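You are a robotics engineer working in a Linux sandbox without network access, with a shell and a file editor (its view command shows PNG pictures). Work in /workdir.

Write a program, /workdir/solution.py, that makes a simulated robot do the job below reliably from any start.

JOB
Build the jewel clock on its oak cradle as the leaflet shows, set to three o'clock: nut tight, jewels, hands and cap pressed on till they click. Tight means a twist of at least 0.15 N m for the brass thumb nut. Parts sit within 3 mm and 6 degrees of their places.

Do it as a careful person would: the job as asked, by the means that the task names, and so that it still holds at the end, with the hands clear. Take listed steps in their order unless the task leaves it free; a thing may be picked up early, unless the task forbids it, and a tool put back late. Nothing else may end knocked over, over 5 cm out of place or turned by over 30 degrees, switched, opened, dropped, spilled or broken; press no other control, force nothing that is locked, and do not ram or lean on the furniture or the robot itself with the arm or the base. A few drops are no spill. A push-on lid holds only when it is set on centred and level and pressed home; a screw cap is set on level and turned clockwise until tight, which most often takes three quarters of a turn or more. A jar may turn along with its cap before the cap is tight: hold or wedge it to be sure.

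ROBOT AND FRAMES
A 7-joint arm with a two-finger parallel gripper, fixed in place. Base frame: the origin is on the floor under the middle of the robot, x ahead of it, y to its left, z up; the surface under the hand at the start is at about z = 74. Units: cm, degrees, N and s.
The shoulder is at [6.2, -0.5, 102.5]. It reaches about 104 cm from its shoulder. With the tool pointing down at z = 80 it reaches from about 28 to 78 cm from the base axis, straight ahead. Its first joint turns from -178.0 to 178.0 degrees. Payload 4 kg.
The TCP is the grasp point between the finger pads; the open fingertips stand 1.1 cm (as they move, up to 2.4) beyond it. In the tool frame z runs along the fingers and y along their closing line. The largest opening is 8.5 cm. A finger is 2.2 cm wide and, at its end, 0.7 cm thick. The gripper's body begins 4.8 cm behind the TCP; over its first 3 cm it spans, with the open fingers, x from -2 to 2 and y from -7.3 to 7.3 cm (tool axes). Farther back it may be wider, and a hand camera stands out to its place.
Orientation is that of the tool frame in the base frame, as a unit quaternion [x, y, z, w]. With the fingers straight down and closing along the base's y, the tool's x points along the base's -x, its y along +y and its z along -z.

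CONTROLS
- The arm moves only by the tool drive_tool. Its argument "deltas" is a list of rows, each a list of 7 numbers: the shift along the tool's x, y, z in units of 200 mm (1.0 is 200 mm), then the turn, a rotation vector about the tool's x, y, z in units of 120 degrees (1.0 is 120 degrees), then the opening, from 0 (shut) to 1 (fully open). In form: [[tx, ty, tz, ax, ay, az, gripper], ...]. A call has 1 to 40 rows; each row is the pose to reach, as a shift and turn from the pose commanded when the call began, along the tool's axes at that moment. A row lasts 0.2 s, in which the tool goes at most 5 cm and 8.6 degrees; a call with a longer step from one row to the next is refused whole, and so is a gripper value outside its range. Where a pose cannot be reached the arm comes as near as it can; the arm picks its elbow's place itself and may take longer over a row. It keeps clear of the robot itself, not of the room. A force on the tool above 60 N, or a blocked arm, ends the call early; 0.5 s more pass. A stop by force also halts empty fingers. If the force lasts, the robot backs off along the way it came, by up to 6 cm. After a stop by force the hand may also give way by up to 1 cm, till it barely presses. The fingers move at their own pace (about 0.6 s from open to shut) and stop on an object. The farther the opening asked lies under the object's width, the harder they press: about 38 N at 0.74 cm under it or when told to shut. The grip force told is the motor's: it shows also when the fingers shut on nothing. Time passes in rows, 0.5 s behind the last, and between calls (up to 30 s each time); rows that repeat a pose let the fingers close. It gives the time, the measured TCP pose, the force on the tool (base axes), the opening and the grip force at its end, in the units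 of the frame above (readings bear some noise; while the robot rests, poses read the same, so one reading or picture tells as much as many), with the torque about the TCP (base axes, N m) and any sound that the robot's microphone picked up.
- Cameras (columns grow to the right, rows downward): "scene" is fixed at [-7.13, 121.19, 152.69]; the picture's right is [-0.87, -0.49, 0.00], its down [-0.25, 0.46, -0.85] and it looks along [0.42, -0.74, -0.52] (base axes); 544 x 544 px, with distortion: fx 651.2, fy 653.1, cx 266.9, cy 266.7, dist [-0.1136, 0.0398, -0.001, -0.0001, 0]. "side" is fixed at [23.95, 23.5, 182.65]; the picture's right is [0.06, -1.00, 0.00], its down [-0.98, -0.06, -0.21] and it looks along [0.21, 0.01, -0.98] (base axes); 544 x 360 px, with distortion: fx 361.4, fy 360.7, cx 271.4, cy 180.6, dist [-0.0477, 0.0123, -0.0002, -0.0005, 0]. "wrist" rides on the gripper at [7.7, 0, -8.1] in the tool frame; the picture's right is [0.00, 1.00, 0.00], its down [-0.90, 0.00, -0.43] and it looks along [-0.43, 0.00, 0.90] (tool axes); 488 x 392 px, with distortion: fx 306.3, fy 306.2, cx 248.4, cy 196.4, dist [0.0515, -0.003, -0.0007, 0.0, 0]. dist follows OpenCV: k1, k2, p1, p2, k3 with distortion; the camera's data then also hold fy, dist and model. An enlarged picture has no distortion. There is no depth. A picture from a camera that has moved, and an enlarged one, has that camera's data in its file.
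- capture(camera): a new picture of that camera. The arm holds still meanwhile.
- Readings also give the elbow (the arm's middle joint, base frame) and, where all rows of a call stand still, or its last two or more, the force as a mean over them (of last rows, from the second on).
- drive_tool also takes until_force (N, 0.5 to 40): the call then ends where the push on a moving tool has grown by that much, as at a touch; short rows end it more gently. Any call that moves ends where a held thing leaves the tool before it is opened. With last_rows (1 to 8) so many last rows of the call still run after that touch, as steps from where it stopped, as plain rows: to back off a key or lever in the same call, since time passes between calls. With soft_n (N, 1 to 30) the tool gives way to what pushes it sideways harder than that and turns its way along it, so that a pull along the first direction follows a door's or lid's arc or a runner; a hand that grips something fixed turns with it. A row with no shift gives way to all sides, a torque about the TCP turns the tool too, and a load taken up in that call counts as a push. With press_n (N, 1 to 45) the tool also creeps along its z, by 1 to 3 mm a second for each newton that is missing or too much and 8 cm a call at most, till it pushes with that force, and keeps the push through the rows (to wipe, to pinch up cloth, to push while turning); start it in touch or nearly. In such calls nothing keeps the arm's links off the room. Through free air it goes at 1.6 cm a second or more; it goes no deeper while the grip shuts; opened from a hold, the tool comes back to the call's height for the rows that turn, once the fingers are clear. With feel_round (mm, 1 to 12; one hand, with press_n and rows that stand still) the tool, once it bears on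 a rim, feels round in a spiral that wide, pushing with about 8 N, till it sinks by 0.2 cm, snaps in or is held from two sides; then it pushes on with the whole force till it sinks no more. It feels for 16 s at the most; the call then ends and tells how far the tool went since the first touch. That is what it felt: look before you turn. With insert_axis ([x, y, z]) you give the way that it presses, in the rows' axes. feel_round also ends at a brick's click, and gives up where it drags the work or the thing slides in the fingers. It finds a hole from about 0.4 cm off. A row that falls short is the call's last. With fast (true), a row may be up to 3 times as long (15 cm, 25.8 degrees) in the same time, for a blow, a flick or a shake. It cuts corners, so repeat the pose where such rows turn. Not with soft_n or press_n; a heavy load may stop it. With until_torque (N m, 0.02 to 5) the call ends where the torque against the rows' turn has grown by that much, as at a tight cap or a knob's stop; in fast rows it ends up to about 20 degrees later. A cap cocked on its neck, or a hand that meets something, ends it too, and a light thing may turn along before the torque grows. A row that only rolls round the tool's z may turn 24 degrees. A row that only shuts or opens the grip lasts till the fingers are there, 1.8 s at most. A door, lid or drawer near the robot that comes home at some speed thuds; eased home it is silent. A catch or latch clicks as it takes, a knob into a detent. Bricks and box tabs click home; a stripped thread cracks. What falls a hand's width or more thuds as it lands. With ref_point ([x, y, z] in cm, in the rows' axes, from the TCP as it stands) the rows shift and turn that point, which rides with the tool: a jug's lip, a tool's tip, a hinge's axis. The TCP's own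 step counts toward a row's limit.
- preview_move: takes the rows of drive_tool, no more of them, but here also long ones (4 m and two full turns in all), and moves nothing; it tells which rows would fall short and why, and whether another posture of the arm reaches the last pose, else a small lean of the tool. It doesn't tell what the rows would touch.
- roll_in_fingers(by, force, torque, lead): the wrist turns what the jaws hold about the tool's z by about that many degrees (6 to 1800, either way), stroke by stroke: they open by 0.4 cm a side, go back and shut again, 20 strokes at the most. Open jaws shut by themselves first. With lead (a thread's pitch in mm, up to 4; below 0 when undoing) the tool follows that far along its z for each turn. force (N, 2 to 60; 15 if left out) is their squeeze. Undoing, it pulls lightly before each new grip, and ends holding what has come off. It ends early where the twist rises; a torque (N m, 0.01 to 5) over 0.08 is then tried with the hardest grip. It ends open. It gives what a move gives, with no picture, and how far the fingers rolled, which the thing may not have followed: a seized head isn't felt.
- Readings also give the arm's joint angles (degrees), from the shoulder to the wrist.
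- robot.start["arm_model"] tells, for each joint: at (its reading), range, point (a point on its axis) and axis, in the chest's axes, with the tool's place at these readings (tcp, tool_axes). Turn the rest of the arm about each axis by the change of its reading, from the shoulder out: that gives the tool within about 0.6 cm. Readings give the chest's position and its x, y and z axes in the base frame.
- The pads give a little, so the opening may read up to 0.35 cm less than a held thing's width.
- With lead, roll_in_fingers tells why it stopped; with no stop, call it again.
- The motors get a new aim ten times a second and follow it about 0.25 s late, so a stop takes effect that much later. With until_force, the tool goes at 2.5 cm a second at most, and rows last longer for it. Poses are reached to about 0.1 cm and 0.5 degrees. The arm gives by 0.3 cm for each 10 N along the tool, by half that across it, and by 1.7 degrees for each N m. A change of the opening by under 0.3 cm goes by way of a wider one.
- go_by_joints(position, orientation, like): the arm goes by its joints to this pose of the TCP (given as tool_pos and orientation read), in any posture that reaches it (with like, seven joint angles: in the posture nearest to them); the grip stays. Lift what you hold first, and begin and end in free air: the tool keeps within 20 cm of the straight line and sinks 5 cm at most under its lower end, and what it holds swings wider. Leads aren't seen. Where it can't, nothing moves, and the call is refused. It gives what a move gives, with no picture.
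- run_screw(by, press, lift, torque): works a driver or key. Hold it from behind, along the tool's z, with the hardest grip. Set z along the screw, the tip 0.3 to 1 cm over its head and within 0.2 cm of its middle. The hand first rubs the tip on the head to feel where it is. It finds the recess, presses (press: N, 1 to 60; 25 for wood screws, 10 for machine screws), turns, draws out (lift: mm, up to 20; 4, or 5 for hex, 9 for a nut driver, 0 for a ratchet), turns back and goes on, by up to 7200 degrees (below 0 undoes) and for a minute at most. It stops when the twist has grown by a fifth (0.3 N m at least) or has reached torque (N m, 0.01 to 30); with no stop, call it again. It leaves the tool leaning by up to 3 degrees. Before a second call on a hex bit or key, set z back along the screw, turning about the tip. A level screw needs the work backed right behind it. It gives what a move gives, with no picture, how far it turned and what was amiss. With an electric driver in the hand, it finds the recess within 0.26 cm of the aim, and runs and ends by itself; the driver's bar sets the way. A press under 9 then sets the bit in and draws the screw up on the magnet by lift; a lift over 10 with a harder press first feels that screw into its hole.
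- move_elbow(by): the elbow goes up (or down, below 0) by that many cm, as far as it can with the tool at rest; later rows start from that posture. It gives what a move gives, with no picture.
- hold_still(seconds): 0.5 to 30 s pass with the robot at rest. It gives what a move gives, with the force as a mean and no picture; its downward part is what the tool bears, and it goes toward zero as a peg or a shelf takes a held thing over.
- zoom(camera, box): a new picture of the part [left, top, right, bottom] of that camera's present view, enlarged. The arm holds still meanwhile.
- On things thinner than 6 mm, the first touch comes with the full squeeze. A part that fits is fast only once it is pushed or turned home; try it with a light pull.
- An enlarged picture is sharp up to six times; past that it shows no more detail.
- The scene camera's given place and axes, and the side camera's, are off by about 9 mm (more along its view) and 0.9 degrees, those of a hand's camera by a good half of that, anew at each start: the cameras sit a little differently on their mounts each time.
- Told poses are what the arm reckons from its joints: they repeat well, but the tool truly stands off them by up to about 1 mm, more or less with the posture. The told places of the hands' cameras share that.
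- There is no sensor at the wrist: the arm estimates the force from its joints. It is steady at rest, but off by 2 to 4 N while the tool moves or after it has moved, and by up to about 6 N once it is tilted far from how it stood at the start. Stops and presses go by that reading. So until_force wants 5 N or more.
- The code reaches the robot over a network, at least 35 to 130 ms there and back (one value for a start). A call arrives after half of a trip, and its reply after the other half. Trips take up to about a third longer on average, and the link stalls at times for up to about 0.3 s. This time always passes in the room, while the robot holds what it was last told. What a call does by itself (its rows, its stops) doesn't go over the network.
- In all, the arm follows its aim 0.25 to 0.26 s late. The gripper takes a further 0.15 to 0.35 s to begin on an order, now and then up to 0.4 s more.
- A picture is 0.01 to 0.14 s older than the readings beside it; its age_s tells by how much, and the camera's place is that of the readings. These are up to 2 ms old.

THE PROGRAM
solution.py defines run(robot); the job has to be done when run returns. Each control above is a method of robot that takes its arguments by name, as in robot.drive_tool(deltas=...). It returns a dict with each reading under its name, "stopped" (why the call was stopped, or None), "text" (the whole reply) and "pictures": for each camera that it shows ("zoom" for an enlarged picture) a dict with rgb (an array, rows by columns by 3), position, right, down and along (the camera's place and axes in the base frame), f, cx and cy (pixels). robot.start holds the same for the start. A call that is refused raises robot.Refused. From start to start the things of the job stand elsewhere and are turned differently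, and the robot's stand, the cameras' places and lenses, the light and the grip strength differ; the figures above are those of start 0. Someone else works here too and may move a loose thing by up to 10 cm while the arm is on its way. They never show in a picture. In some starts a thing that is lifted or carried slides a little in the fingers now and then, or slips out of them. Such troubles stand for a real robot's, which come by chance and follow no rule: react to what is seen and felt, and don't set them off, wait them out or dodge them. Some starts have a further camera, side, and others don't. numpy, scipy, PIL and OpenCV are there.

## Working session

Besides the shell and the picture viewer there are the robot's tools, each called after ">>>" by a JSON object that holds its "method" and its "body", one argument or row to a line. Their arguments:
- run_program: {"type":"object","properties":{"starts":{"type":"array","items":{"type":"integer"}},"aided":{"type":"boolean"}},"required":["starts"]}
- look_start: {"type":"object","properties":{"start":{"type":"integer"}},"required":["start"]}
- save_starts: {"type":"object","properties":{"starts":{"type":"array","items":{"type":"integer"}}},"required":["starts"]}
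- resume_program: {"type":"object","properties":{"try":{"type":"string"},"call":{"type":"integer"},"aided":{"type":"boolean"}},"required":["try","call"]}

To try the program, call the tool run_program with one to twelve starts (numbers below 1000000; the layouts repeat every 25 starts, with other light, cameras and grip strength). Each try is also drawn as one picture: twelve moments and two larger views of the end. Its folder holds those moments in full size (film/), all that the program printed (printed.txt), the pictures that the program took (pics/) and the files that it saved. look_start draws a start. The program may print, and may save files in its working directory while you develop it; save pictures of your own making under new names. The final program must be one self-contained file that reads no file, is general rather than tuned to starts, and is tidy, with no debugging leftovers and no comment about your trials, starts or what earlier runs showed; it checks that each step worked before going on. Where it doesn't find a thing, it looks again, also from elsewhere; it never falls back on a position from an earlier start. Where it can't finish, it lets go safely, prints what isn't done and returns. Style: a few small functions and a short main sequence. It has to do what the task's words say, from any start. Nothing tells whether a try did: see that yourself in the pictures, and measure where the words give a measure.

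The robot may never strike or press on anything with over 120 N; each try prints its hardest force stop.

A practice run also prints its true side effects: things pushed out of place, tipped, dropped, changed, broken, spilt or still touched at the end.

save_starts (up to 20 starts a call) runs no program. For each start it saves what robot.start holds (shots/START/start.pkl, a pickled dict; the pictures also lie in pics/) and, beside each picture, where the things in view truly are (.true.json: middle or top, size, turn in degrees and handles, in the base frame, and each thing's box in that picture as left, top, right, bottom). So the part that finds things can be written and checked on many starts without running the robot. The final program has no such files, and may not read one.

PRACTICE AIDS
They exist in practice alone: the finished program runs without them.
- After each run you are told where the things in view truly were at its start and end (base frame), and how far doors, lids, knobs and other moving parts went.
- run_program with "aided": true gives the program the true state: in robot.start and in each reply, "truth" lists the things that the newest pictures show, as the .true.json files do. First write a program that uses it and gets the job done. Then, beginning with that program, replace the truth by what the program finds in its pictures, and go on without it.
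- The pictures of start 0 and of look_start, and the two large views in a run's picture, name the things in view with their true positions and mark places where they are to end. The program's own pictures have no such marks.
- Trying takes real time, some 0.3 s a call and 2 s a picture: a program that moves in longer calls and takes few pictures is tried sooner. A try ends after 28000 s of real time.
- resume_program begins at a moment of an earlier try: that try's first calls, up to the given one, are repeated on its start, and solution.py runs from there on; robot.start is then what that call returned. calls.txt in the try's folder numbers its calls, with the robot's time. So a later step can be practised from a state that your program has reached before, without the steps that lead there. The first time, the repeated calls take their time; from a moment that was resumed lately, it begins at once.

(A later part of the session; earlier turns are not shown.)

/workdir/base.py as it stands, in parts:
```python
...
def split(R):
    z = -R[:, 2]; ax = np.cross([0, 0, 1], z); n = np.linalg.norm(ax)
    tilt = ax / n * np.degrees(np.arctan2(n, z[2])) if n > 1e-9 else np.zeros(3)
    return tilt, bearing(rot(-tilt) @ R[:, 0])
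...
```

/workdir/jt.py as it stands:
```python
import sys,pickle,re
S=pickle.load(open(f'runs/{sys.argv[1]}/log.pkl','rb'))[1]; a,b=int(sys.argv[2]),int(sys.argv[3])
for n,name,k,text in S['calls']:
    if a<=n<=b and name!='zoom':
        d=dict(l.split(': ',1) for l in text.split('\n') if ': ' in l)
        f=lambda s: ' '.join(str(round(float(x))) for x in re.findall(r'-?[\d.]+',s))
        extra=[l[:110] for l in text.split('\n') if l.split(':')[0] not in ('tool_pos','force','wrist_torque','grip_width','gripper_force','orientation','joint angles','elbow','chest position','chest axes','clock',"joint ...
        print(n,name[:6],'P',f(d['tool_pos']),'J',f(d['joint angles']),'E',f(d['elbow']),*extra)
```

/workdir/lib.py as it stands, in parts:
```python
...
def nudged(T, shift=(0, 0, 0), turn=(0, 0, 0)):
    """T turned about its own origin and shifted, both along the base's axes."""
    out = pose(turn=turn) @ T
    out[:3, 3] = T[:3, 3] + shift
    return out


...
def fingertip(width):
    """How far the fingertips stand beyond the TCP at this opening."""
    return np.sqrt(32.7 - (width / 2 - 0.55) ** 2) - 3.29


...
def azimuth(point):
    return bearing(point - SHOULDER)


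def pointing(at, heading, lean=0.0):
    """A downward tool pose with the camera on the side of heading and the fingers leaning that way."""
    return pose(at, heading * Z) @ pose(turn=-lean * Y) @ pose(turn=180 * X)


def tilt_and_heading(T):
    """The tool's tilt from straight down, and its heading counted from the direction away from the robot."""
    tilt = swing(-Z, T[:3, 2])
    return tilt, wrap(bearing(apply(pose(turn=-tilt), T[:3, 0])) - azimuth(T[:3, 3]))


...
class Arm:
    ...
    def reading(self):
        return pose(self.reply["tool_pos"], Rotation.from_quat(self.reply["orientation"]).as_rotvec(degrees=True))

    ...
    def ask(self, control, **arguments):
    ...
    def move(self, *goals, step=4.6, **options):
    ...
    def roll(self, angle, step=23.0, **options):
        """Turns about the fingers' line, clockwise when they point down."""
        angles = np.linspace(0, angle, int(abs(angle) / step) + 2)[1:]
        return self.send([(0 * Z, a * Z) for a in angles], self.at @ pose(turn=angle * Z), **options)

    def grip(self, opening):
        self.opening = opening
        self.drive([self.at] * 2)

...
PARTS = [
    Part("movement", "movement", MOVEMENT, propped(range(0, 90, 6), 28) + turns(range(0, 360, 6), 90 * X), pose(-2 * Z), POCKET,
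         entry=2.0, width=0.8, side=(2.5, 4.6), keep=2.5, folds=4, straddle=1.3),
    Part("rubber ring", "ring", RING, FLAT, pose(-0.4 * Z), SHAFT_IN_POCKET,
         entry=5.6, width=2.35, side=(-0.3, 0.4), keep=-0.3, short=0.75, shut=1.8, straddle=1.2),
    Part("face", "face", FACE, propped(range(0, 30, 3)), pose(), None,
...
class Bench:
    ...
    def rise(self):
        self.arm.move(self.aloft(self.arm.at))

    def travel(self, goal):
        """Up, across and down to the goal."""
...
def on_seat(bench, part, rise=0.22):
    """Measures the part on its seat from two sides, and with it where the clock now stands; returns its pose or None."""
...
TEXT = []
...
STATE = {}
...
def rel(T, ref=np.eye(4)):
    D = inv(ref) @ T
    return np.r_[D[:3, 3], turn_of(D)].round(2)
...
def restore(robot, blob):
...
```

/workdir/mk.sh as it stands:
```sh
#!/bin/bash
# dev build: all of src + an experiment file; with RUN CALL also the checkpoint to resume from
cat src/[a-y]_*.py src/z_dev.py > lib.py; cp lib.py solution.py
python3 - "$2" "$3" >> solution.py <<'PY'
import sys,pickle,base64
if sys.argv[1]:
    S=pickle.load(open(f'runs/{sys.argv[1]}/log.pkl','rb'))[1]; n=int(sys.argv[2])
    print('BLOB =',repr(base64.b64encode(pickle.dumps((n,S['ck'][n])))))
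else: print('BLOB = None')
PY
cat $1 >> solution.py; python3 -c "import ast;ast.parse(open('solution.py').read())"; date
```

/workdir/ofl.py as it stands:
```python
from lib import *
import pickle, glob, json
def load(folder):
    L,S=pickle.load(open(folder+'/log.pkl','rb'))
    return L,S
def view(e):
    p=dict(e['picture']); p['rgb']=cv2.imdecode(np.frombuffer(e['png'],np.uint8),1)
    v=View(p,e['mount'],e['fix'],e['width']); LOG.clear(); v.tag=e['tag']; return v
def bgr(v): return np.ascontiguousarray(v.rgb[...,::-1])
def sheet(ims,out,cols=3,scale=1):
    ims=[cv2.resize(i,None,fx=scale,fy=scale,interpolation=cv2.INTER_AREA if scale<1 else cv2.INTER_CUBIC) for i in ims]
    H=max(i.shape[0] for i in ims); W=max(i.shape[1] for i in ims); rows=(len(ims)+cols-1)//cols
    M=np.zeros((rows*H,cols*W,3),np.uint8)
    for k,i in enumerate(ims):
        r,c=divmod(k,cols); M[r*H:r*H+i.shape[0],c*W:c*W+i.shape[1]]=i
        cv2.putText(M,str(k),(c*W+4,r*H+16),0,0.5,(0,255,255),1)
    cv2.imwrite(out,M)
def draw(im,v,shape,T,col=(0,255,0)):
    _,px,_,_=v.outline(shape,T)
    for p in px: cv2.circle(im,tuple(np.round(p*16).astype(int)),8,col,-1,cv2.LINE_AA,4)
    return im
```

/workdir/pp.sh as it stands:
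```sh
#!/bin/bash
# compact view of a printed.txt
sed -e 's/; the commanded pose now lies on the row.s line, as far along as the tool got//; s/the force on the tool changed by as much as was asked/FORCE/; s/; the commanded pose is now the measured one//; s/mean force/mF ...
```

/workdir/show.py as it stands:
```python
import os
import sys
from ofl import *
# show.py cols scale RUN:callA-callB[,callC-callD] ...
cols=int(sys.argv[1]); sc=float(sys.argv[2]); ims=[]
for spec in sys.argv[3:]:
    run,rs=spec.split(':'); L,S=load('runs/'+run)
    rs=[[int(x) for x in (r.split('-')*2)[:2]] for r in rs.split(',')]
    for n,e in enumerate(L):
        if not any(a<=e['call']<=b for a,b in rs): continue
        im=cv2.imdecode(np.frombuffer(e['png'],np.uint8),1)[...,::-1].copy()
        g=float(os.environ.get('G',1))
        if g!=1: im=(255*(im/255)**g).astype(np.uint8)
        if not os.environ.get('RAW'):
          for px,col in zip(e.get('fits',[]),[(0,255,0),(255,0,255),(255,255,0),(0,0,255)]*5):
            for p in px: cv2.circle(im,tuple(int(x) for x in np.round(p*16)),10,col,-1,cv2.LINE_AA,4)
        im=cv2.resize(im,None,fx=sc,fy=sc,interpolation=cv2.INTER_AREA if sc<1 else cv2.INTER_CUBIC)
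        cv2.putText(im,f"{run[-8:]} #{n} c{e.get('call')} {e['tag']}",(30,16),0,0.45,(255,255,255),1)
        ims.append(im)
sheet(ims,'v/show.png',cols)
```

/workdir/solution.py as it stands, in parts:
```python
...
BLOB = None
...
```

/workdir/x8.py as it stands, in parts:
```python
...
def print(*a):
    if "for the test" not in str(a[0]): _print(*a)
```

```bash
cd /workdir && ./pp.sh 028_start31 'hub|colour|stroke|^\[[0-9]*\] (mark|above|gap|let go|grip)' 150 | sed -n '/next washer/,/next red jewel at 12/p' | head -60;  ./pp.sh 028_start31 'hub|colour|stroke|^\[[0-9]*\] (mark|above|gap|let go|grip)' 150 | sed -n '/next orange jewel at 7/,$p' | head -64
```

```text
[113] == next washer 160.0 J3 -3.1
[113] try 0.68 [-1.83 -12.17 -1.9]
[117] recognise washer True 0.3 [-2.03 -12.21 -2.64 -31.47 6.06 141.81]
[122] try 1.04 [2.83 10.17 -1.9]
[126] recognise washer True 0.33 [1.26 9.24 -0.2 68.38 70.95 -71.76]
[132] try 0.76 [-11.17 30.5 -1.9]
[136] recognise washer True 0.81 [-11.56 30.49 -1.54 -0.03 0.53 0.32]
[136] hold 0.2 0.01 [np.float64(420.14911046231225), 0] -0.0 1.6
[144] DROP washer [-5.72 15.23 5.54]
[146] TROUBLE washer dropped for the test
[152] try 1.5 [-2.33 8.17 1.3]
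[156] recognise washer True 0.46 [-0.65 7.02 -1.08 -0.22 -0.24 0.49]
[161] recognise washer True 0.35 [-3.99 6.42 0.34 30.01 7.95 -130.85]
[166] try 1.38 [1.67 8.17 1.3]
[170] recognise washer True 0.34 [3.54 6.26 0.74 31.38 12.02 -136.59]
[175] try 1.35 [-5.67 14.83 -1.9]
[179] recognise washer True 0.76 [-5.88 15.35 -2.56 -0.16 0.82 6.58]
[179] hold 1.3 0.01 [np.float64(397.5266649881273), 0] -0.0 -1.52
[188] in hand 0.87 [0 0.03 0.03 0.24 0.08 0] 2.6
[190] in F [-1.4, 0.5, 0.8] Tz 0.17 w 2.6 
[196] seated washer 0.67 [0.05 0.03 0 -0.12 0.31 0.34]
[196] == next nut 274.2 J3 -2.0
[196] try 0.73 [-17.17 23.67 -1.9]
[200] recognise nut True 0.72 [-17.67 24.11 -3.46 2.92 -2.13 0.95]
[200] hold 0.63 0.4 [np.float64(357.3931321032952), 0] -0.0 -60.14
[209] in hand 0.67 [0.09 0.03 -0.23 0.29 3.18 0] 2.41
[211] in F [0.6, 0.0, 1.4] Tz 0.2 w 2.41 stopped in row 18: FORCE
[212] first turn F [1.6, 1.7, 2.8] Tz 0.08 w 2.41 
[223] pull F [-1.7, -0.2, 1.4] Tz 0.1 w 2.32 
[233] pull F [-1.1, -0.8, 2.6] Tz 0.18 w 2.35 
[243] pull F [-0.9, -0.7, -0.1] Tz 0.08 w 2.41 stopped in row 9: TORQUE
[248] pull F [-0.5, 2.1, 2.2] Tz 0.16 w 2.32 stopped in row 5: TORQUE
[256] seated nut 0.7 [0.01 -0.06 0.49 0.51 -0.69 -0.02]
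[258] tamp nut 7 F [-1.4, 0.6, 2.3] Tz 0.21 w 1.2 stopped in row 21: FORCE
[258] top 0.46
[263] seated nut 0.71 [-0.01 -0.06 0.45 0.3 -0.8 -2.42]
[263] TROUBLE nut it is not on its seat
[273] clock 0.77 [0.03 0.04 0 0 0 0.09]
[277] seated nut 0.69 [0 -0.07 0.44 0.42 -0.74 0.8]
[277] runout [0 -0.07 0]
[291] pull F [1.4, 0.6, 1.4] Tz 0.13 w 2.41 
[301] pull F [-1.0, -0.1, 0.2] Tz 0.13 w 2.35 stopped in row 4: TORQUE
[306] pull F [-1.1, -2.7, 1.5] Tz 0.06 w 2.41 
[316] pull F [-0.3, 1.0, 0.9] Tz 0.09 w 2.27 
[331] pull F [-2.4, 0.9, 2.4] Tz 0.1 w 2.24 stopped in row 32: TORQUE
[339] seated nut 0.71 [-0.04 -0.1 0.21 0.12 -0.54 -5.71]
[339] runout [-0.04 -0.1 0]
[339] == next red jewel at 12 553.4 J3 -2.4
[593] == next orange jewel at 7 955.4 J3 -34.1
[593] try 1.3 [2.17 -21.17 -1.9]
[597] recognise orange jewel at 7 True 0.64 [1.93 -21.26 -2.55 -0.08 1.01 -2.71]
[602] recognise orange jewel at 7 True 0.6 [1.95 -21.25 -2.56 0.12 0.12 -4.03]
[602] hold 1.34 0.04 [np.float64(381.0585817041502), 0] -0.0 5.63
[609] DROP orange jewel at 7 [-3.65 -3.92 6.41]
[611] TROUBLE orange jewel at 7 dropped for the test
[621] clock 0.7 [0.05 0.01 0 0 0 0.15]
[625] seated orange jewel at 7 0.52 [-0.02 -0.01 -0.14 -0.05 0.02 -5.31]
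[625] try 0.91 [-6.17 3.5 1.3]
[629] recognise orange jewel at 7 True 0.52 [-6.28 3.61 0.83 -179.81 -0.46 0.21]
[634] recognise orange jewel at 7 True 0.48 [-6.26 3.67 0.97 178.94 -2.19 -1.3]
[640] try 0.49 [-11.5 30.33 -1.9]
[644] recognise orange jewel at 7 True 0.3 [-10.71 30.77 -2.09 116.95 14.74 -125.17]
[644] try 0.47 [-11.5 24.33 -1.9]
[648] recognise orange jewel at 7 True 0.31 [-11.61 24.48 -1.91 176.42 0.01 -3.68]
[648] try 0.22 [-6.17 3.67 1.3]
[652] recognise orange jewel at 7 True 0.54 [-6.22 3.64 0.99 179.86 -0.09 -0.11]
[657] recognise orange jewel at 7 True 0.47 [-6.21 3.65 1.04 179.01 -2.21 0.38]
[674] try 1.19 [-9. -29. -1.9]
[678] recognise orange jewel at 7 True 0.67 [-10.04 -29.03 -1.61 11.66 89.6 10.69]
[685] recognise orange jewel at 7 True 0.68 [-10.05 -29.02 -1.65 -15.38 89.05 -16.37]
[685] hold none
[685] hold 1.01 2.51 [np.float64(20.23235889006817), 65] -25.0 -1.48
[689] TROUBLE orange jewel at 7 the fingers met something
[695] try 1.74 [-9. -29. -1.9]
[699] recognise orange jewel at 7 True 0.58 [-10.05 -29.04 -1.6 1.67 90.83 2.74]
[704] recognise orange jewel at 7 True 0.62 [-10.05 -29.01 -1.65 -36.15 84.51 -36.29]
[704] hold none
[704] hold 1.01 2.51 [np.float64(46.36100554955194), 65] -25.0 -0.81
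[708] TROUBLE orange jewel at 7 the fingers met something
[714] try 1.17 [-9.17 -28.83 -1.9]
[720] recognise orange jewel at 7 True 0.61 [-10.04 -28.97 -1.61 2.77 89.99 2.2]
[727] recognise orange jewel at 7 True 0.67 [-10.04 -29. -1.58 -1.19 90.51 -0.79]
[727] hold none
[727] hold 1.01 2.5 [np.float64(1.2571347691901735), 65] -25.0 -0.43
[727] shove 0.3 [-11.44 -29. -0.05] [-9.24 -29. -0.05]
[730] shoved F [-0.9, -0.1, 0.3] Tz 0.12 w 0.0 
[736] == turned orange jewel at 7 1189.9 J3 -11.5
[736] try 1.79 [-6.83 -29. -1.9]
[740] recognise orange jewel at 7 True 0.72 [-8. -29.03 -1.64 -16.94 88.94 -14.22]
[745] recognise orange jewel at 7 True 0.66 [-7.99 -29.03 -1.61 -18.5 88.77 -14.8]
[745] hold none
[745] hold 2.56 1.28 [np.float64(21.218281192952475), 55] -35.0 1.3
[751] spot 2.72 55.0 [0.69 -28.88 -0.08] -41.3
[753] down F [1.5, 0.4, -0.6] Tz 0.13 w 1.96 
[755] == turned orange jewel at 7 1226.9 J3 63.5
[755] try 3.14 [2. -30. -1.9]
[759] recognise orange jewel at 7 True 0.76 [2.01 -30.07 -2.55 0 0.5 -2.08]
[759] hold 1.34 0.0 [np.float64(361.89114651054956), 0] -0.0 0.57
[768] in hand 0.72 [-0.01 0.05 -0.07 -0.59 -0.33 0] 1.99
[770] in F [-1.5, -1.0, 3.4] Tz 0.15 w 1.99 heard: snap|stopped in row 7: FORCE
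[772] == next yellow jewel at 8 1252.9 J3 -34.1
[772] try 0.67 [14.5 -17.83 -1.9]
[776] recognise yellow jewel at 8 True 0.79 [14.21 -17.84 -2.61 0.09 0.17 -2.26]
[776] hold 1.39 0.13 [np.float64(392.61680035531623), 0] -0.0 19.41
[785] in hand 0.73 [0.07 0.04 -0.15 -0.36 -0.34 0] 1.96
[787] in F [-0.4, 0.3, 2.1] Tz 0.17 w 1.96 heard: snap|stopped in row 7: FORCE
[789] == next green jewel at 9 1277.5 J3 -28.9
[789] try 1.19 [3. 13.33 -1.9]
[793] recognise green jewel at 9 True 0.85 [2.77 12.78 -2.56 -0.07 0.22 0.28]
[793] hold 1.34 0.04 [np.float64(402.78047744766366), 0] -0.0 5.44
[800] DROP green jewel at 9 [0.92 8.92 3.19]
[802] TROUBLE green jewel at 9 dropped for the test
```

```bash
cd /workdir && G=0.7 python3 show.py 4 0.7 028_start27:65-73
```

```text
(no output)
```

View /workdir/v/show.png

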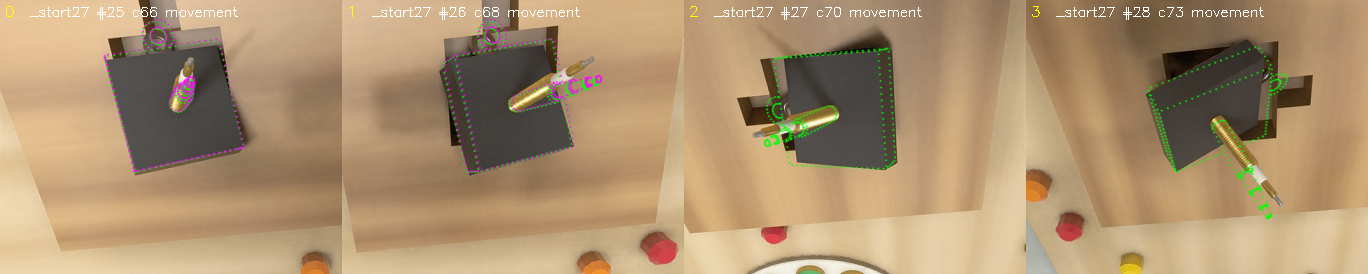

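```bash
cd /workdir && python3 - <<'E'
import pickle,re
S=pickle.load(open('runs/028_start31/log.pkl','rb'))[1]
for n,name,k,text in S['calls']:
    if 209<=n<=252 or 278<=n<=335:
        d=dict(l.split(': ',1) for l in text.split('\n') if ': ' in l)
        if name=='zoom': continue
        if not k and d['gripper_force']=='0.0' and n>213: 
            print('   ',n,'open Tz',d['wrist_torque'],d['tool_pos']) if n<232 else None; continue
        print(n,k,d['tool_pos'],'F',d['force'],'T',d['wrist_torque'],'w',d['grip_width'],d['gripper_force'],[l[:40] for l in text.split('\n') if l.startswith(('stopped','heard'))])
E
```

```text
210 {} [54.48, 29.62, 85.62] F [0.0, -0.1, 1.5] T [0.11, -0.18, 0.17] w 2.41 36.9 []
211 {'until_force': 7} [54.54, 29.57, 82.57] F [0.6, 0.0, 1.4] T [0.05, -0.1, 0.2] w 2.41 36.1 ['stopped in row 18: the force on the tool']
212 {'until_torque': 0.15} [54.5, 29.45, 82.56] F [1.6, 1.7, 2.8] T [0.07, -0.31, 0.08] w 2.41 36.2 []
213 {} [54.41, 29.43, 82.44] F [-0.6, 0.4, 2.2] T [-0.05, -0.1, 0.05] w 3.19 0.0 []
    214 open Tz [0.07, -0.02, 0.05] [54.39, 29.53, 86.33]
    215 open Tz [0.01, -0.14, 0.17] [54.44, 29.5, 84.16]
216 {} [54.44, 29.48, 82.12] F [0.1, -0.1, 3.0] T [-0.03, -0.16, 0.13] w 3.47 0.1 []
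217 {} [54.45, 29.49, 82.14] F [1.6, 0.8, 1.7] T [-0.01, 0.08, 0.0] w 2.35 36.7 []
218 {'until_torque': 0.13} [54.47, 29.56, 82.15] F [1.3, -0.5, 1.8] T [0.11, -0.02, 0.02] w 2.35 36.9 ['stopped in row 3: the torque grew by the']
    219 open Tz [0.07, -0.07, 0.05] [54.47, 29.56, 82.15]
220 {} [54.48, 29.51, 82.14] F [-1.3, 0.4, 2.2] T [-0.3, -0.15, 0.01] w 3.53 0.1 []
    221 open Tz [-0.18, -0.18, 0.12] [54.45, 29.54, 82.12]
222 {} [54.45, 29.53, 82.14] F [-2.2, 0.1, 1.6] T [-0.13, -0.4, 0.09] w 2.32 37.0 []
223 {'until_torque': 0.268} [54.46, 29.53, 82.13] F [-1.7, -0.2, 1.4] T [-0.18, -0.38, 0.1] w 2.32 36.8 []
224 {} [54.46, 29.53, 82.13] F [-2.0, 0.0, 1.4] T [-0.17, -0.31, 0.16] w 3.47 0.1 []
    225 open Tz [-0.11, -0.13, 0.17] [54.37, 29.53, 82.15]
    226 open Tz [0.19, -0.03, -0.04] [54.41, 29.52, 82.17]
227 {} [54.42, 29.51, 82.18] F [-1.5, -0.5, 2.5] T [0.07, -0.15, 0.02] w 2.41 36.9 []
228 {'until_torque': 0.13} [54.41, 29.56, 82.19] F [-0.7, 1.3, -0.4] T [-0.1, -0.41, 0.11] w 2.41 36.8 ['stopped in row 2: the torque grew by the']
    229 open Tz [-0.02, -0.49, 0.07] [54.4, 29.56, 82.17]
    230 open Tz [-0.31, -0.32, -0.07] [54.46, 29.52, 82.16]
231 {} [54.44, 29.57, 82.16] F [-0.9, 1.3, -0.4] T [-0.27, -0.25, 0.03] w 3.47 0.1 []
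232 {} [54.5, 29.47, 82.17] F [-0.2, 0.7, 0.7] T [-0.07, -0.11, 0.13] w 2.35 36.7 []
233 {'until_torque': 0.26680000000000004} [54.51, 29.49, 82.16] F [-1.1, -0.8, 2.6] T [-0.01, -0.36, 0.18] w 2.35 36.6 []
234 {} [54.51, 29.49, 82.16] F [-0.9, -0.8, 2.0] T [-0.01, -0.38, 0.06] w 3.56 0.1 []
237 {} [54.45, 29.5, 82.15] F [-0.3, -0.3, 2.6] T [0.06, -0.1, -0.03] w 2.21 37.1 []
238 {'until_torque': 0.13} [54.46, 29.53, 82.15] F [-1.0, 0.3, 1.8] T [0.01, -0.24, 0.26] w 2.21 36.6 ['stopped in row 2: the torque grew by the']
239 {} [54.47, 29.53, 82.14] F [-0.1, 0.3, 1.2] T [0.02, -0.12, 0.13] w 3.53 0.1 []
240 {} [54.49, 29.52, 82.12] F [-1.3, 1.5, 1.8] T [-0.1, -0.31, 0.23] w 3.53 0.2 []
241 {} [54.47, 29.53, 82.17] F [-0.3, 1.4, 1.0] T [-0.11, -0.06, -0.03] w 3.53 0.1 []
242 {} [54.49, 29.49, 82.19] F [-0.4, 1.8, 2.2] T [-0.2, -0.22, -0.12] w 2.41 37.6 []
243 {'until_torque': 0.2704} [54.5, 29.52, 82.19] F [-0.9, -0.7, -0.1] T [0.06, -0.09, 0.08] w 2.41 36.7 ['stopped in row 9: the torque grew by the']
244 {} [54.5, 29.52, 82.19] F [-1.1, -1.2, -0.3] T [0.17, -0.09, 0.11] w 3.47 0.1 []
245 {} [54.49, 29.53, 82.2] F [-1.3, 0.7, 1.9] T [-0.09, -0.36, 0.03] w 3.47 0.1 []
247 {} [54.46, 29.53, 82.2] F [1.1, 2.0, 2.8] T [-0.05, 0.0, 0.0] w 2.32 36.5 []
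248 {'until_torque': 0.266} [54.46, 29.52, 82.2] F [-0.5, 2.1, 2.2] T [-0.24, -0.13, 0.16] w 2.32 36.6 ['stopped in row 5: the torque grew by the']
252 {'by': 20} [54.48, 29.47, 86.24] F [0.8, 2.4, 1.2] T [-0.39, 0.29, 0.11] w 3.53 0.0 []
278 {} [54.51, 29.56, 84.2] F [-1.6, 1.2, 2.4] T [-0.04, -0.36, 0.29] w 3.53 0.1 []
280 {} [54.51, 29.53, 82.15] F [-0.5, 0.5, 1.8] T [-0.05, -0.12, 0.09] w 2.24 37.1 []
281 {'until_torque': 0.13} [54.52, 29.63, 82.11] F [0.4, 1.3, 1.3] T [-0.08, -0.14, 0.18] w 2.24 36.4 []
283 {} [54.49, 29.57, 82.16] F [-0.6, -0.2, 0.4] T [0.01, -0.13, 0.09] w 3.53 0.2 []
285 {} [54.5, 29.56, 82.2] F [-0.7, -0.6, 0.8] T [0.09, -0.23, 0.12] w 2.35 36.8 []
286 {'until_torque': 0.13} [54.47, 29.65, 82.15] F [-0.8, 0.6, 0.1] T [-0.05, -0.21, 0.16] w 2.35 36.9 ['stopped in row 11: the torque grew by th']
287 {} [54.47, 29.65, 82.16] F [-0.4, 0.5, 0.5] T [-0.02, -0.16, 0.08] w 3.56 0.2 []
288 {} [54.54, 29.63, 82.17] F [-1.9, 0.5, 0.3] T [0.02, -0.2, 0.27] w 3.56 0.1 []
289 {} [54.44, 29.51, 82.15] F [-0.7, 1.2, 1.4] T [-0.17, -0.11, -0.03] w 3.56 0.1 []
290 {} [54.46, 29.51, 82.17] F [-0.6, 1.9, 0.8] T [-0.13, -0.22, 0.02] w 2.41 36.7 []
291 {'until_torque': 0.26680000000000004} [54.46, 29.55, 82.16] F [1.4, 0.6, 1.4] T [-0.22, 0.13, 0.13] w 2.41 37.0 []
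292 {} [54.46, 29.55, 82.16] F [0.5, 0.9, 1.9] T [-0.17, 0.07, 0.09] w 3.47 0.1 []
293 {} [54.44, 29.51, 82.14] F [-2.3, -0.1, 0.5] T [0.04, -0.38, 0.04] w 3.47 0.1 []
295 {} [54.45, 29.53, 82.18] F [0.0, 1.8, 3.1] T [-0.26, -0.19, 0.0] w 2.24 36.6 []
296 {'until_torque': 0.13} [54.44, 29.56, 82.18] F [-0.6, 1.1, 2.7] T [-0.09, -0.26, 0.04] w 2.24 36.7 ['stopped in row 2: the torque grew by the']
297 {} [54.44, 29.56, 82.17] F [-1.2, -0.1, 3.0] T [-0.04, -0.27, 0.05] w 3.53 0.1 []
298 {} [54.53, 29.5, 82.14] F [-2.0, -0.9, 0.3] T [0.09, -0.23, 0.01] w 3.53 0.1 []
299 {} [54.49, 29.53, 82.18] F [-0.4, 0.5, 1.2] T [-0.06, 0.0, 0.08] w 3.53 0.1 []
300 {} [54.5, 29.53, 82.2] F [-0.2, 1.0, 0.9] T [-0.08, -0.07, 0.0] w 2.35 36.7 []
301 {'until_torque': 0.26680000000000004} [54.51, 29.52, 82.2] F [-1.0, -0.1, 0.2] T [0.13, -0.13, 0.13] w 2.35 36.9 ['stopped in row 4: the torque grew by the']
302 {} [54.51, 29.52, 82.2] F [-0.8, 0.2, 0.3] T [0.09, -0.13, 0.09] w 3.47 0.1 []
303 {} [54.52, 29.53, 82.22] F [-1.5, 0.0, 0.6] T [-0.12, -0.33, 0.04] w 3.47 0.2 []
304 {} [54.49, 29.53, 82.11] F [-1.5, 0.4, 1.9] T [-0.05, -0.37, 0.02] w 3.47 0.1 []
305 {} [54.49, 29.54, 82.16] F [-0.6, 0.5, 3.3] T [-0.03, -0.13, 0.02] w 2.41 36.4 []
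306 {'until_torque': 0.2656} [54.5, 29.54, 82.18] F [-1.1, -2.7, 1.5] T [-0.06, -0.41, 0.06] w 2.41 36.8 []
309 {} [54.46, 29.58, 82.11] F [-1.4, -0.8, 0.3] T [0.09, -0.18, 0.01] w 3.47 0.2 []
310 {} [54.46, 29.58, 82.11] F [-1.7, -1.1, 0.6] T [0.11, -0.18, 0.03] w 2.35 36.3 []
311 {'until_torque': 0.13} [54.45, 29.56, 82.12] F [0.1, 0.9, 0.6] T [-0.01, -0.45, 0.12] w 2.32 36.9 ['stopped in row 4: the torque grew by the']
314 {} [54.45, 29.54, 82.11] F [-0.8, 0.2, 0.7] T [0.0, -0.16, 0.01] w 3.53 0.2 []
315 {} [54.45, 29.54, 82.11] F [-1.2, -0.8, 0.6] T [-0.07, -0.22, 0.22] w 2.27 36.7 []
316 {'until_torque': 0.26680000000000004} [54.48, 29.5, 82.1] F [-0.3, 1.0, 0.9] T [-0.13, -0.26, 0.09] w 2.27 37.6 []
317 {} [54.46, 29.5, 82.11] F [-0.1, 1.0, 1.6] T [-0.28, 0.0, 0.11] w 3.47 0.1 []
318 {} [54.53, 29.57, 82.17] F [-1.8, 0.7, 1.0] T [-0.28, -0.45, 0.18] w 3.47 0.1 []
319 {} [54.4, 29.54, 82.2] F [-1.0, 0.5, 1.8] T [-0.14, -0.14, 0.13] w 3.47 0.1 []
320 {} [54.47, 29.6, 82.12] F [-1.2, 0.2, 3.3] T [0.03, -0.24, 0.08] w 2.27 37.0 []
321 {'until_torque': 0.13} [54.45, 29.57, 82.08] F [-0.5, -0.7, 2.4] T [0.06, -0.22, 0.2] w 2.24 37.1 []
325 {} [54.44, 29.51, 82.14] F [0.7, 0.3, 0.6] T [0.08, 0.09, 0.08] w 2.35 36.7 []
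326 {'until_torque': 0.13} [54.48, 29.56, 82.16] F [0.6, -0.4, 1.1] T [0.08, -0.24, 0.2] w 2.35 36.6 ['stopped in row 5: the torque grew by the']
329 {} [54.35, 29.52, 82.09] F [-0.1, 0.5, 2.0] T [-0.14, -0.23, 0.1] w 3.47 0.2 []
330 {} [54.33, 29.6, 82.14] F [0.1, 0.8, 1.1] T [-0.16, -0.01, 0.06] w 2.32 36.8 []
331 {'until_torque': 0.2672} [54.38, 29.58, 82.14] F [-2.4, 0.9, 2.4] T [-0.15, -0.32, 0.1] w 2.24 36.1 ['stopped in row 32: the torque grew by th']
333 {} [54.42, 29.57, 86.29] F [-0.2, -0.8, -0.2] T [0.13, -0.13, 0.1] w 3.53 0.1 []
334 {} [54.44, 29.64, 86.3] F [-0.7, 0.1, 0.9] T [-0.16, -0.13, 0.13] w 3.53 0.2 []
335 {'by': 20} [54.45, 29.67, 86.35] F [-1.4, 1.5, 0.3] T [-0.26, -0.3, 0.1] w 3.53 0.1 []
```

```bash
cd /workdir && G=0.7 python3 show.py 4 0.7 028_start31:197-200,208-209,254-256,337-339
```

```text
(no output)
```

View /workdir/v/show.png

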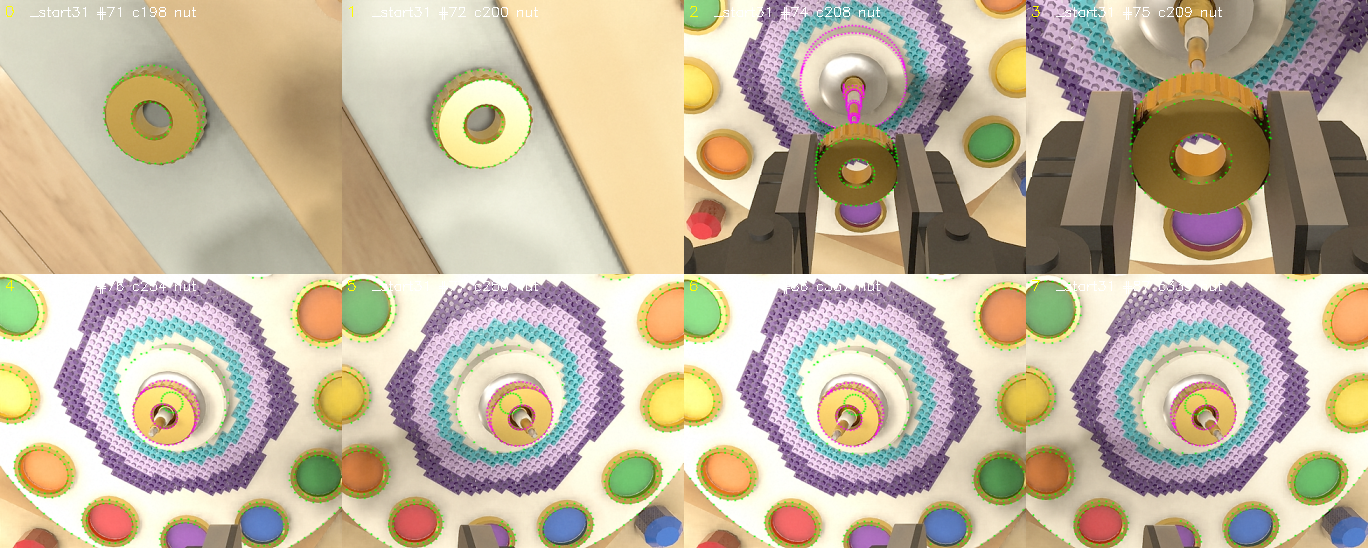

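```bash
cd /workdir; python3 - <<'E'
import pickle,re,glob,numpy as np
for run in sorted(glob.glob('runs/01[78]*')+glob.glob('runs/020*')+glob.glob('runs/028*')+glob.glob('runs/012*')):
    try: S=pickle.load(open(f'{run}/log.pkl','rb'))[1]; S['calls']
    except Exception: continue
    T=[];G=[]
    for n,name,k,text in S['calls']:
        d=dict(l.split(': ',1) for l in text.split('\n') if ': ' in l)
        if name=='drive_tool' and not k: T.append(eval(d['wrist_torque'])[2]); G.append(float(d['gripper_force']))
    print(run[5:],len(T),'Tz diff sd',(1.48*np.median(abs(np.diff(T)))/1.41).round(3),'grip',np.percentile(G,97).round(),end=' | ')
E
cat > xx.py <<'E'

def main(robot):
    bench = restore(robot, BLOB); arm = bench.arm
    arm.reply = robot.start; arm.at = arm.reading(); arm.opening = 3.5
    part = PARTS[4]
    def tz(n=6):
        return np.array([arm.ask("drive_tool", deltas=[[0] * 6 + [arm.opening / 8.5]])["wrist_torque"][2] for _ in range(n)])
    bench.rise(); T = on_seat(bench, part, 0.7)
    axis = bench.clock[:3, 3]
    print("rest", tz(14))
    print(arm.ask("hold_still", seconds=3)["text"])
    print("still", np.array([arm.ask("hold_still", seconds=2)["wrist_torque"][2] for _ in range(6)]))
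    grasp = pointing(axis + (2.17 + fingertip(2.35)) * Z, azimuth(axis) + 120)
    bench.travel(nudged(grasp, 2 * Z))
    for k in range(15):
        arm.move(grasp, step=1)
        arm.grip(1.7); w, f = arm.width, arm.reply["gripper_force"]
        ws = []
        for a in (195, 15, 15, 15):
            arm.roll(a); ws.append(arm.width)
        a = tz(5)
        arm.grip(3.5); b = tz(5)
        print(k, w, f, ws, a, b, round(a.mean() - b.mean(), 2), arm.snaps)
        arm.roll((tilt_and_heading(arm.at)[1] - 120 + 330) % 360 - 330)
    bench.rise(); on_seat(bench, part, 0.7)
    print([t for t in TEXT if 'seated' in t], rel(bench.clock, bench.frame), [c[3] for c in STATE['calls'] if 'heard' in c[3]])
E
./mk.sh xx.py 028_start31 196
```

```text
012_start26 55 Tz diff sd 0.052 grip 11.0 | 012_start27 55 Tz diff sd 0.089 grip 10.0 | 012_start28 55 Tz diff sd 0.084 grip 15.0 | 012_start29 55 Tz diff sd 0.058 grip 11.0 | 012_start30 55 Tz diff sd 0.084 grip 10.0 | 012_start31 55 Tz diff sd 0.089 grip 11.0 | 012_start32 55 Tz diff sd 0.068 grip 11.0 | 012_start33 55 Tz diff sd 0.084 grip 6.0 | 012_start34 55 Tz diff sd 0.073 grip 9.0 | 012_start36 55 Tz diff sd 0.063 grip 10.0 | 017_start0 320 Tz diff sd 0.105 grip 38.0 | 017_start10 285 Tz diff sd 0.084 grip 31.0 | 017_start4 348 Tz diff sd 0.063 grip 30.0 | 017_start9 389 Tz diff sd 0.063 grip 45.0 | 018_start1 599 Tz diff sd 0.094 grip 31.0 | 018_start2 335 Tz diff sd 0.063 grip 25.0 | 018_start3 344 Tz diff sd 0.084 grip 29.0 | 018_start4 488 Tz diff sd 0.063 grip 30.0 | 018_start5 360 Tz diff sd 0.073 grip 20.0 | 018_start6 604 Tz diff sd 0.084 grip 23.0 | 018_start7 364 Tz diff sd 0.052 grip 39.0 | 018_start8 335 Tz diff sd 0.063 grip 35.0 | 020_start11 386 Tz diff sd 0.094 grip 33.0 | 020_start12 222 Tz diff sd 0.063 grip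 24.0 | 020_start2 345 Tz diff sd 0.052 grip 25.0 | 020_start6 384 Tz diff sd 0.073 grip 23.0 | 020_start8 310 Tz diff sd 0.052 grip 35.0 | 020_start9 353 Tz diff sd 0.063 grip 45.0 | 028_start27 159 Tz diff sd 0.084 grip 27.0 | 028_start31 645 Tz diff sd 0.094 grip 37.0 | 028_start34 51 Tz diff sd 0.063 grip 29.0 | 028_start37 50 Tz diff sd 0.073 grip 34.0 | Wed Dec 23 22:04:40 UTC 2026
```

>>> {"method": "resume_program", "body": {
  "try": "028_start31",
  "call": 213
}}

```text
start 31: the program ran to its end; ended at 679 s after 304 calls; force stops 0; side effects: none; picture: runs/029_start31/film.png
truly, at the start (base frame, cm): black clock movement middle [37.6, 21.6, 78.4], turned -83.0 degrees; red rubber ring middle [43.0, 54.0, 76.1], turned -90.0 degrees; cream clock face middle [61.5, 60.2, 75.7], turned -101.0 degrees; silver washer middle [43.0, 60.0, 76.1], turned -90.0 degrees; brass thumb nut middle [36.9, 53.6, 74.4], turned 0.0 degrees; red jewel middle [34.9, 11.0, 74.8], turned -138.0 degrees; orange jewel middle [56.4, 8.3, 75.7], turned -95.0 degrees; yellow jewel middle [61.7, -14.3, 74.8], turned 101.0 degrees; green jewel middle [65.6, -7.6, 75.7], turned 147.0 degrees; blue jewel middle [52.6, 17.3, 75.7], turned -51.0 degrees; purple jewel middle [35.9, 3.4, 74.8], turned -21.0 degrees; red jewel middle [41.7, 32.5, 75.7], turned -81.0 degrees; orange jewel middle [70.1, 21.0, 75.7], turned -147.0 degrees; yellow jewel middle [68.7, 11.7, 75.7], turned 21.0 degrees; green jewel middle [57.3, 42.3, 75.7], turned 138.0 degrees; blue jewel middle [35.9, 32.3, 74.8], turned 150.0 degrees
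truly, at the end (base frame, cm): black clock movement middle [55.2, 29.4, 79.2], turned -92.0 degrees; red rubber ring middle [54.4, 29.5, 77.3], turned -124.0 degrees; cream clock face middle [55.3, 29.5, 78.3], turned -91.0 degrees; silver washer middle [54.4, 29.5, 79.3], turned -121.0 degrees; brass thumb nut middle [54.4, 29.5, 79.9], turned -5.0 degrees; red jewel middle [34.9, 11.0, 74.8], turned -138.0 degrees; orange jewel middle [56.4, 8.3, 75.7], turned -95.0 degrees; yellow jewel middle [61.7, -14.3, 74.8], turned 101.0 degrees; green jewel middle [65.6, -7.6, 75.7], turned 147.0 degrees; blue jewel middle [52.6, 17.3, 75.7], turned -51.0 degrees; purple jewel middle [35.9, 3.4, 74.8], turned -21.0 degrees; red jewel middle [41.7, 32.5, 75.7], turned -81.0 degrees; orange jewel middle [70.1, 21.0, 75.7], turned -147.0 degrees; yellow jewel middle [68.7, 11.7, 75.7], turned 21.0 degrees; green jewel middle [57.3, 42.3, 75.7], turned 138.0 degrees; blue jewel middle [35.9, 32.3, 74.8], turned 150.0 degrees
rest [0.22 0.23 0.17 0.19 0.11 0.09 0.13 0.12 0.14 0.14 0.16 0.19 0.21 0.17]
clock: 324.7
tool_pos: [51.2, 33.89, 91.94]
orientation: [0.962, 0.272, 0.002, 0.001]
force: [-0.9, 0.3, 2.4]
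mean force: [-1.14, 0.06, 2.38]
wrist_torque: [-0.02, -0.11, 0.12]
grip_width: 3.47
gripper_force: 0.2
joint angles: [35.9, 40.4, -1.9, 71.4, 1.6, 68.1, -6.3]
elbow: [28.39, 15.49, 134.51]
chest position: [-0.0, -0.03, 102.48]
chest axes: [[1.0, 0.0, 0.0], [0.0, 1.0, 0.0], [0.0, 0.0, 1.0]]
still [0.08 0.15 0.12 0.19 0.1  0.08]
0 2.35 22.0 [2.24, 2.24, 2.24, 2.24] [0.14 0.1  0.1  0.11 0.08] [0.2  0.19 0.2  0.23 0.22] -0.1 0
1 2.35 22.0 [2.35, 2.35, 2.35, 2.35] [0.1  0.09 0.12 0.13 0.15] [0.16 0.15 0.19 0.18 0.13] -0.04 0
2 2.35 22.3 [2.35, 2.35, 2.35, 2.35] [-0.05 -0.02  0.    0.01  0.04] [0.08 0.08 0.11 0.13 0.12] -0.11 0
3 2.24 17.5 [2.21, 2.21, 2.21, 2.21] [0.27 0.27 0.28 0.3  0.3 ] [0.17 0.15 0.17 0.16 0.21] 0.11 0
4 2.35 21.6 [2.35, 2.35, 2.35, 2.35] [0.06 0.05 0.07 0.06 0.08] [ 0.07  0.01  0.05 -0.02  0.04] 0.03 0
5 2.41 22.3 [2.41, 2.41, 2.41, 2.41] [-0.08 -0.1  -0.1  -0.13 -0.13] [-0.05 -0.1  -0.06 -0.13 -0.11] -0.02 0
6 2.24 17.6 [2.24, 2.24, 2.24, 2.24] [0.09 0.08 0.09 0.1  0.13] [0.05 0.03 0.04 0.08 0.11] 0.04 0
7 2.35 21.7 [2.35, 2.35, 2.35, 2.35] [0.08 0.09 0.06 0.06 0.08] [0.18 0.24 0.23 0.17 0.26] -0.14 0
8 2.41 21.5 [2.41, 2.41, 2.41, 2.41] [0.08 0.1  0.09 0.09 0.1 ] [0.07 0.04 0.02 0.05 0.08] 0.04 0
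9 2.24 18.3 [2.24, 2.24, 2.24, 2.24] [-0.01  0.02  0.02  0.03  0.04] [0.06 0.06 0.03 0.09 0.01] -0.03 0
10 2.35 22.1 [2.41, 2.32, 2.32, 2.41] [0.17 0.22 0.18 0.2  0.14] [-0.1  -0.11 -0.06 -0.14 -0.13] 0.29 0
11 2.32 21.8 [2.41, 2.32, 2.27, 2.41] [0.21 0.29 0.27 0.19 0.09] [0.   0.05 0.09 0.07 0.08] 0.15 0
12 2.27 21.6 [2.41, 2.35, 2.27, 2.41] [0.33 0.52 0.41 0.29 0.2 ] [0.17 0.13 0.14 0.09 0.08] 0.23 0
13 2.27 21.9 [2.41, 2.35, 2.24, 2.41] [0.25 0.16 0.22 0.2  0.14] [ 0.06  0.05 -0.01  0.02  0.04] 0.16 0
14 2.24 18.7 [2.41, 2.35, 2.24, 2.35] [0.21 0.21 0.26 0.14 0.21] [0.15 0.13 0.17 0.17 0.14] 0.05 0
['[201] seated nut 0.67 [-0.01 -0.08  0.54  0.04 -0.53 -1.03]', '[500] seated nut 0.68 [-0.07 -0.03  0.1   0.13 -0.62 -1.63]'] [-0.06 -0.02  0.   -0.    0.    0.34] []
```

```bash
cd /workdir; ./pp.sh 028_start31 'hub|colour|stroke|^\[[0-9]*\] (mark|above|gap|let go|grip)' 150 | sed -n '/\[802\]/,$p' | head -14; python3 jt.py 028_start31 687 690 | cut -c1-200; G=0.7 python3 show.py 4 0.7 028_start31:676-688,818-826
```

```text
[802] TROUBLE green jewel at 9 dropped for the test
[812] clock 0.71 [0.07 -0.01 0 0 0.01 0.14]
[816] seated green jewel at 9 0.51 [-0.01 -0.02 -0.12 -0.18 0.05 5.02]
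[816] try 1.67 [6. 10.5 -1.9]
[820] recognise green jewel at 9 True 0.8 [5.49 9.55 -1.59 -53.51 77.02 47.3]
[825] recognise green jewel at 9 True 0.58 [5.49 9.56 -1.54 -49.21 81.53 52.19]
[825] hold none
[825] hold none
[825] TROUBLE green jewel at 9 the fingers cannot get at it
[831] try 0.99 [5.83 10.33 -1.9]
[835] recognise green jewel at 9 True 0.77 [5.5 9.57 -1.54 -52.31 78.36 49.64]
[840] recognise green jewel at 9 True 0.63 [5.5 9.58 -1.51 -51.4 79.64 50.64]
[840] hold none
[840] hold none
688 drive_ P 46 0 80 J 4 48 7 87 -5 70 4 E 38 2 130
689 drive_ P 47 0 78 J 4 50 7 87 -6 68 3 E 38 2 129 stopped in row 5: the force on the tool changed by as much as was asked; the commanded pose now lies on the ro
690 drive_ P 46 0 83 J 4 45 7 86 -5 74 3 E 36 2 132
```

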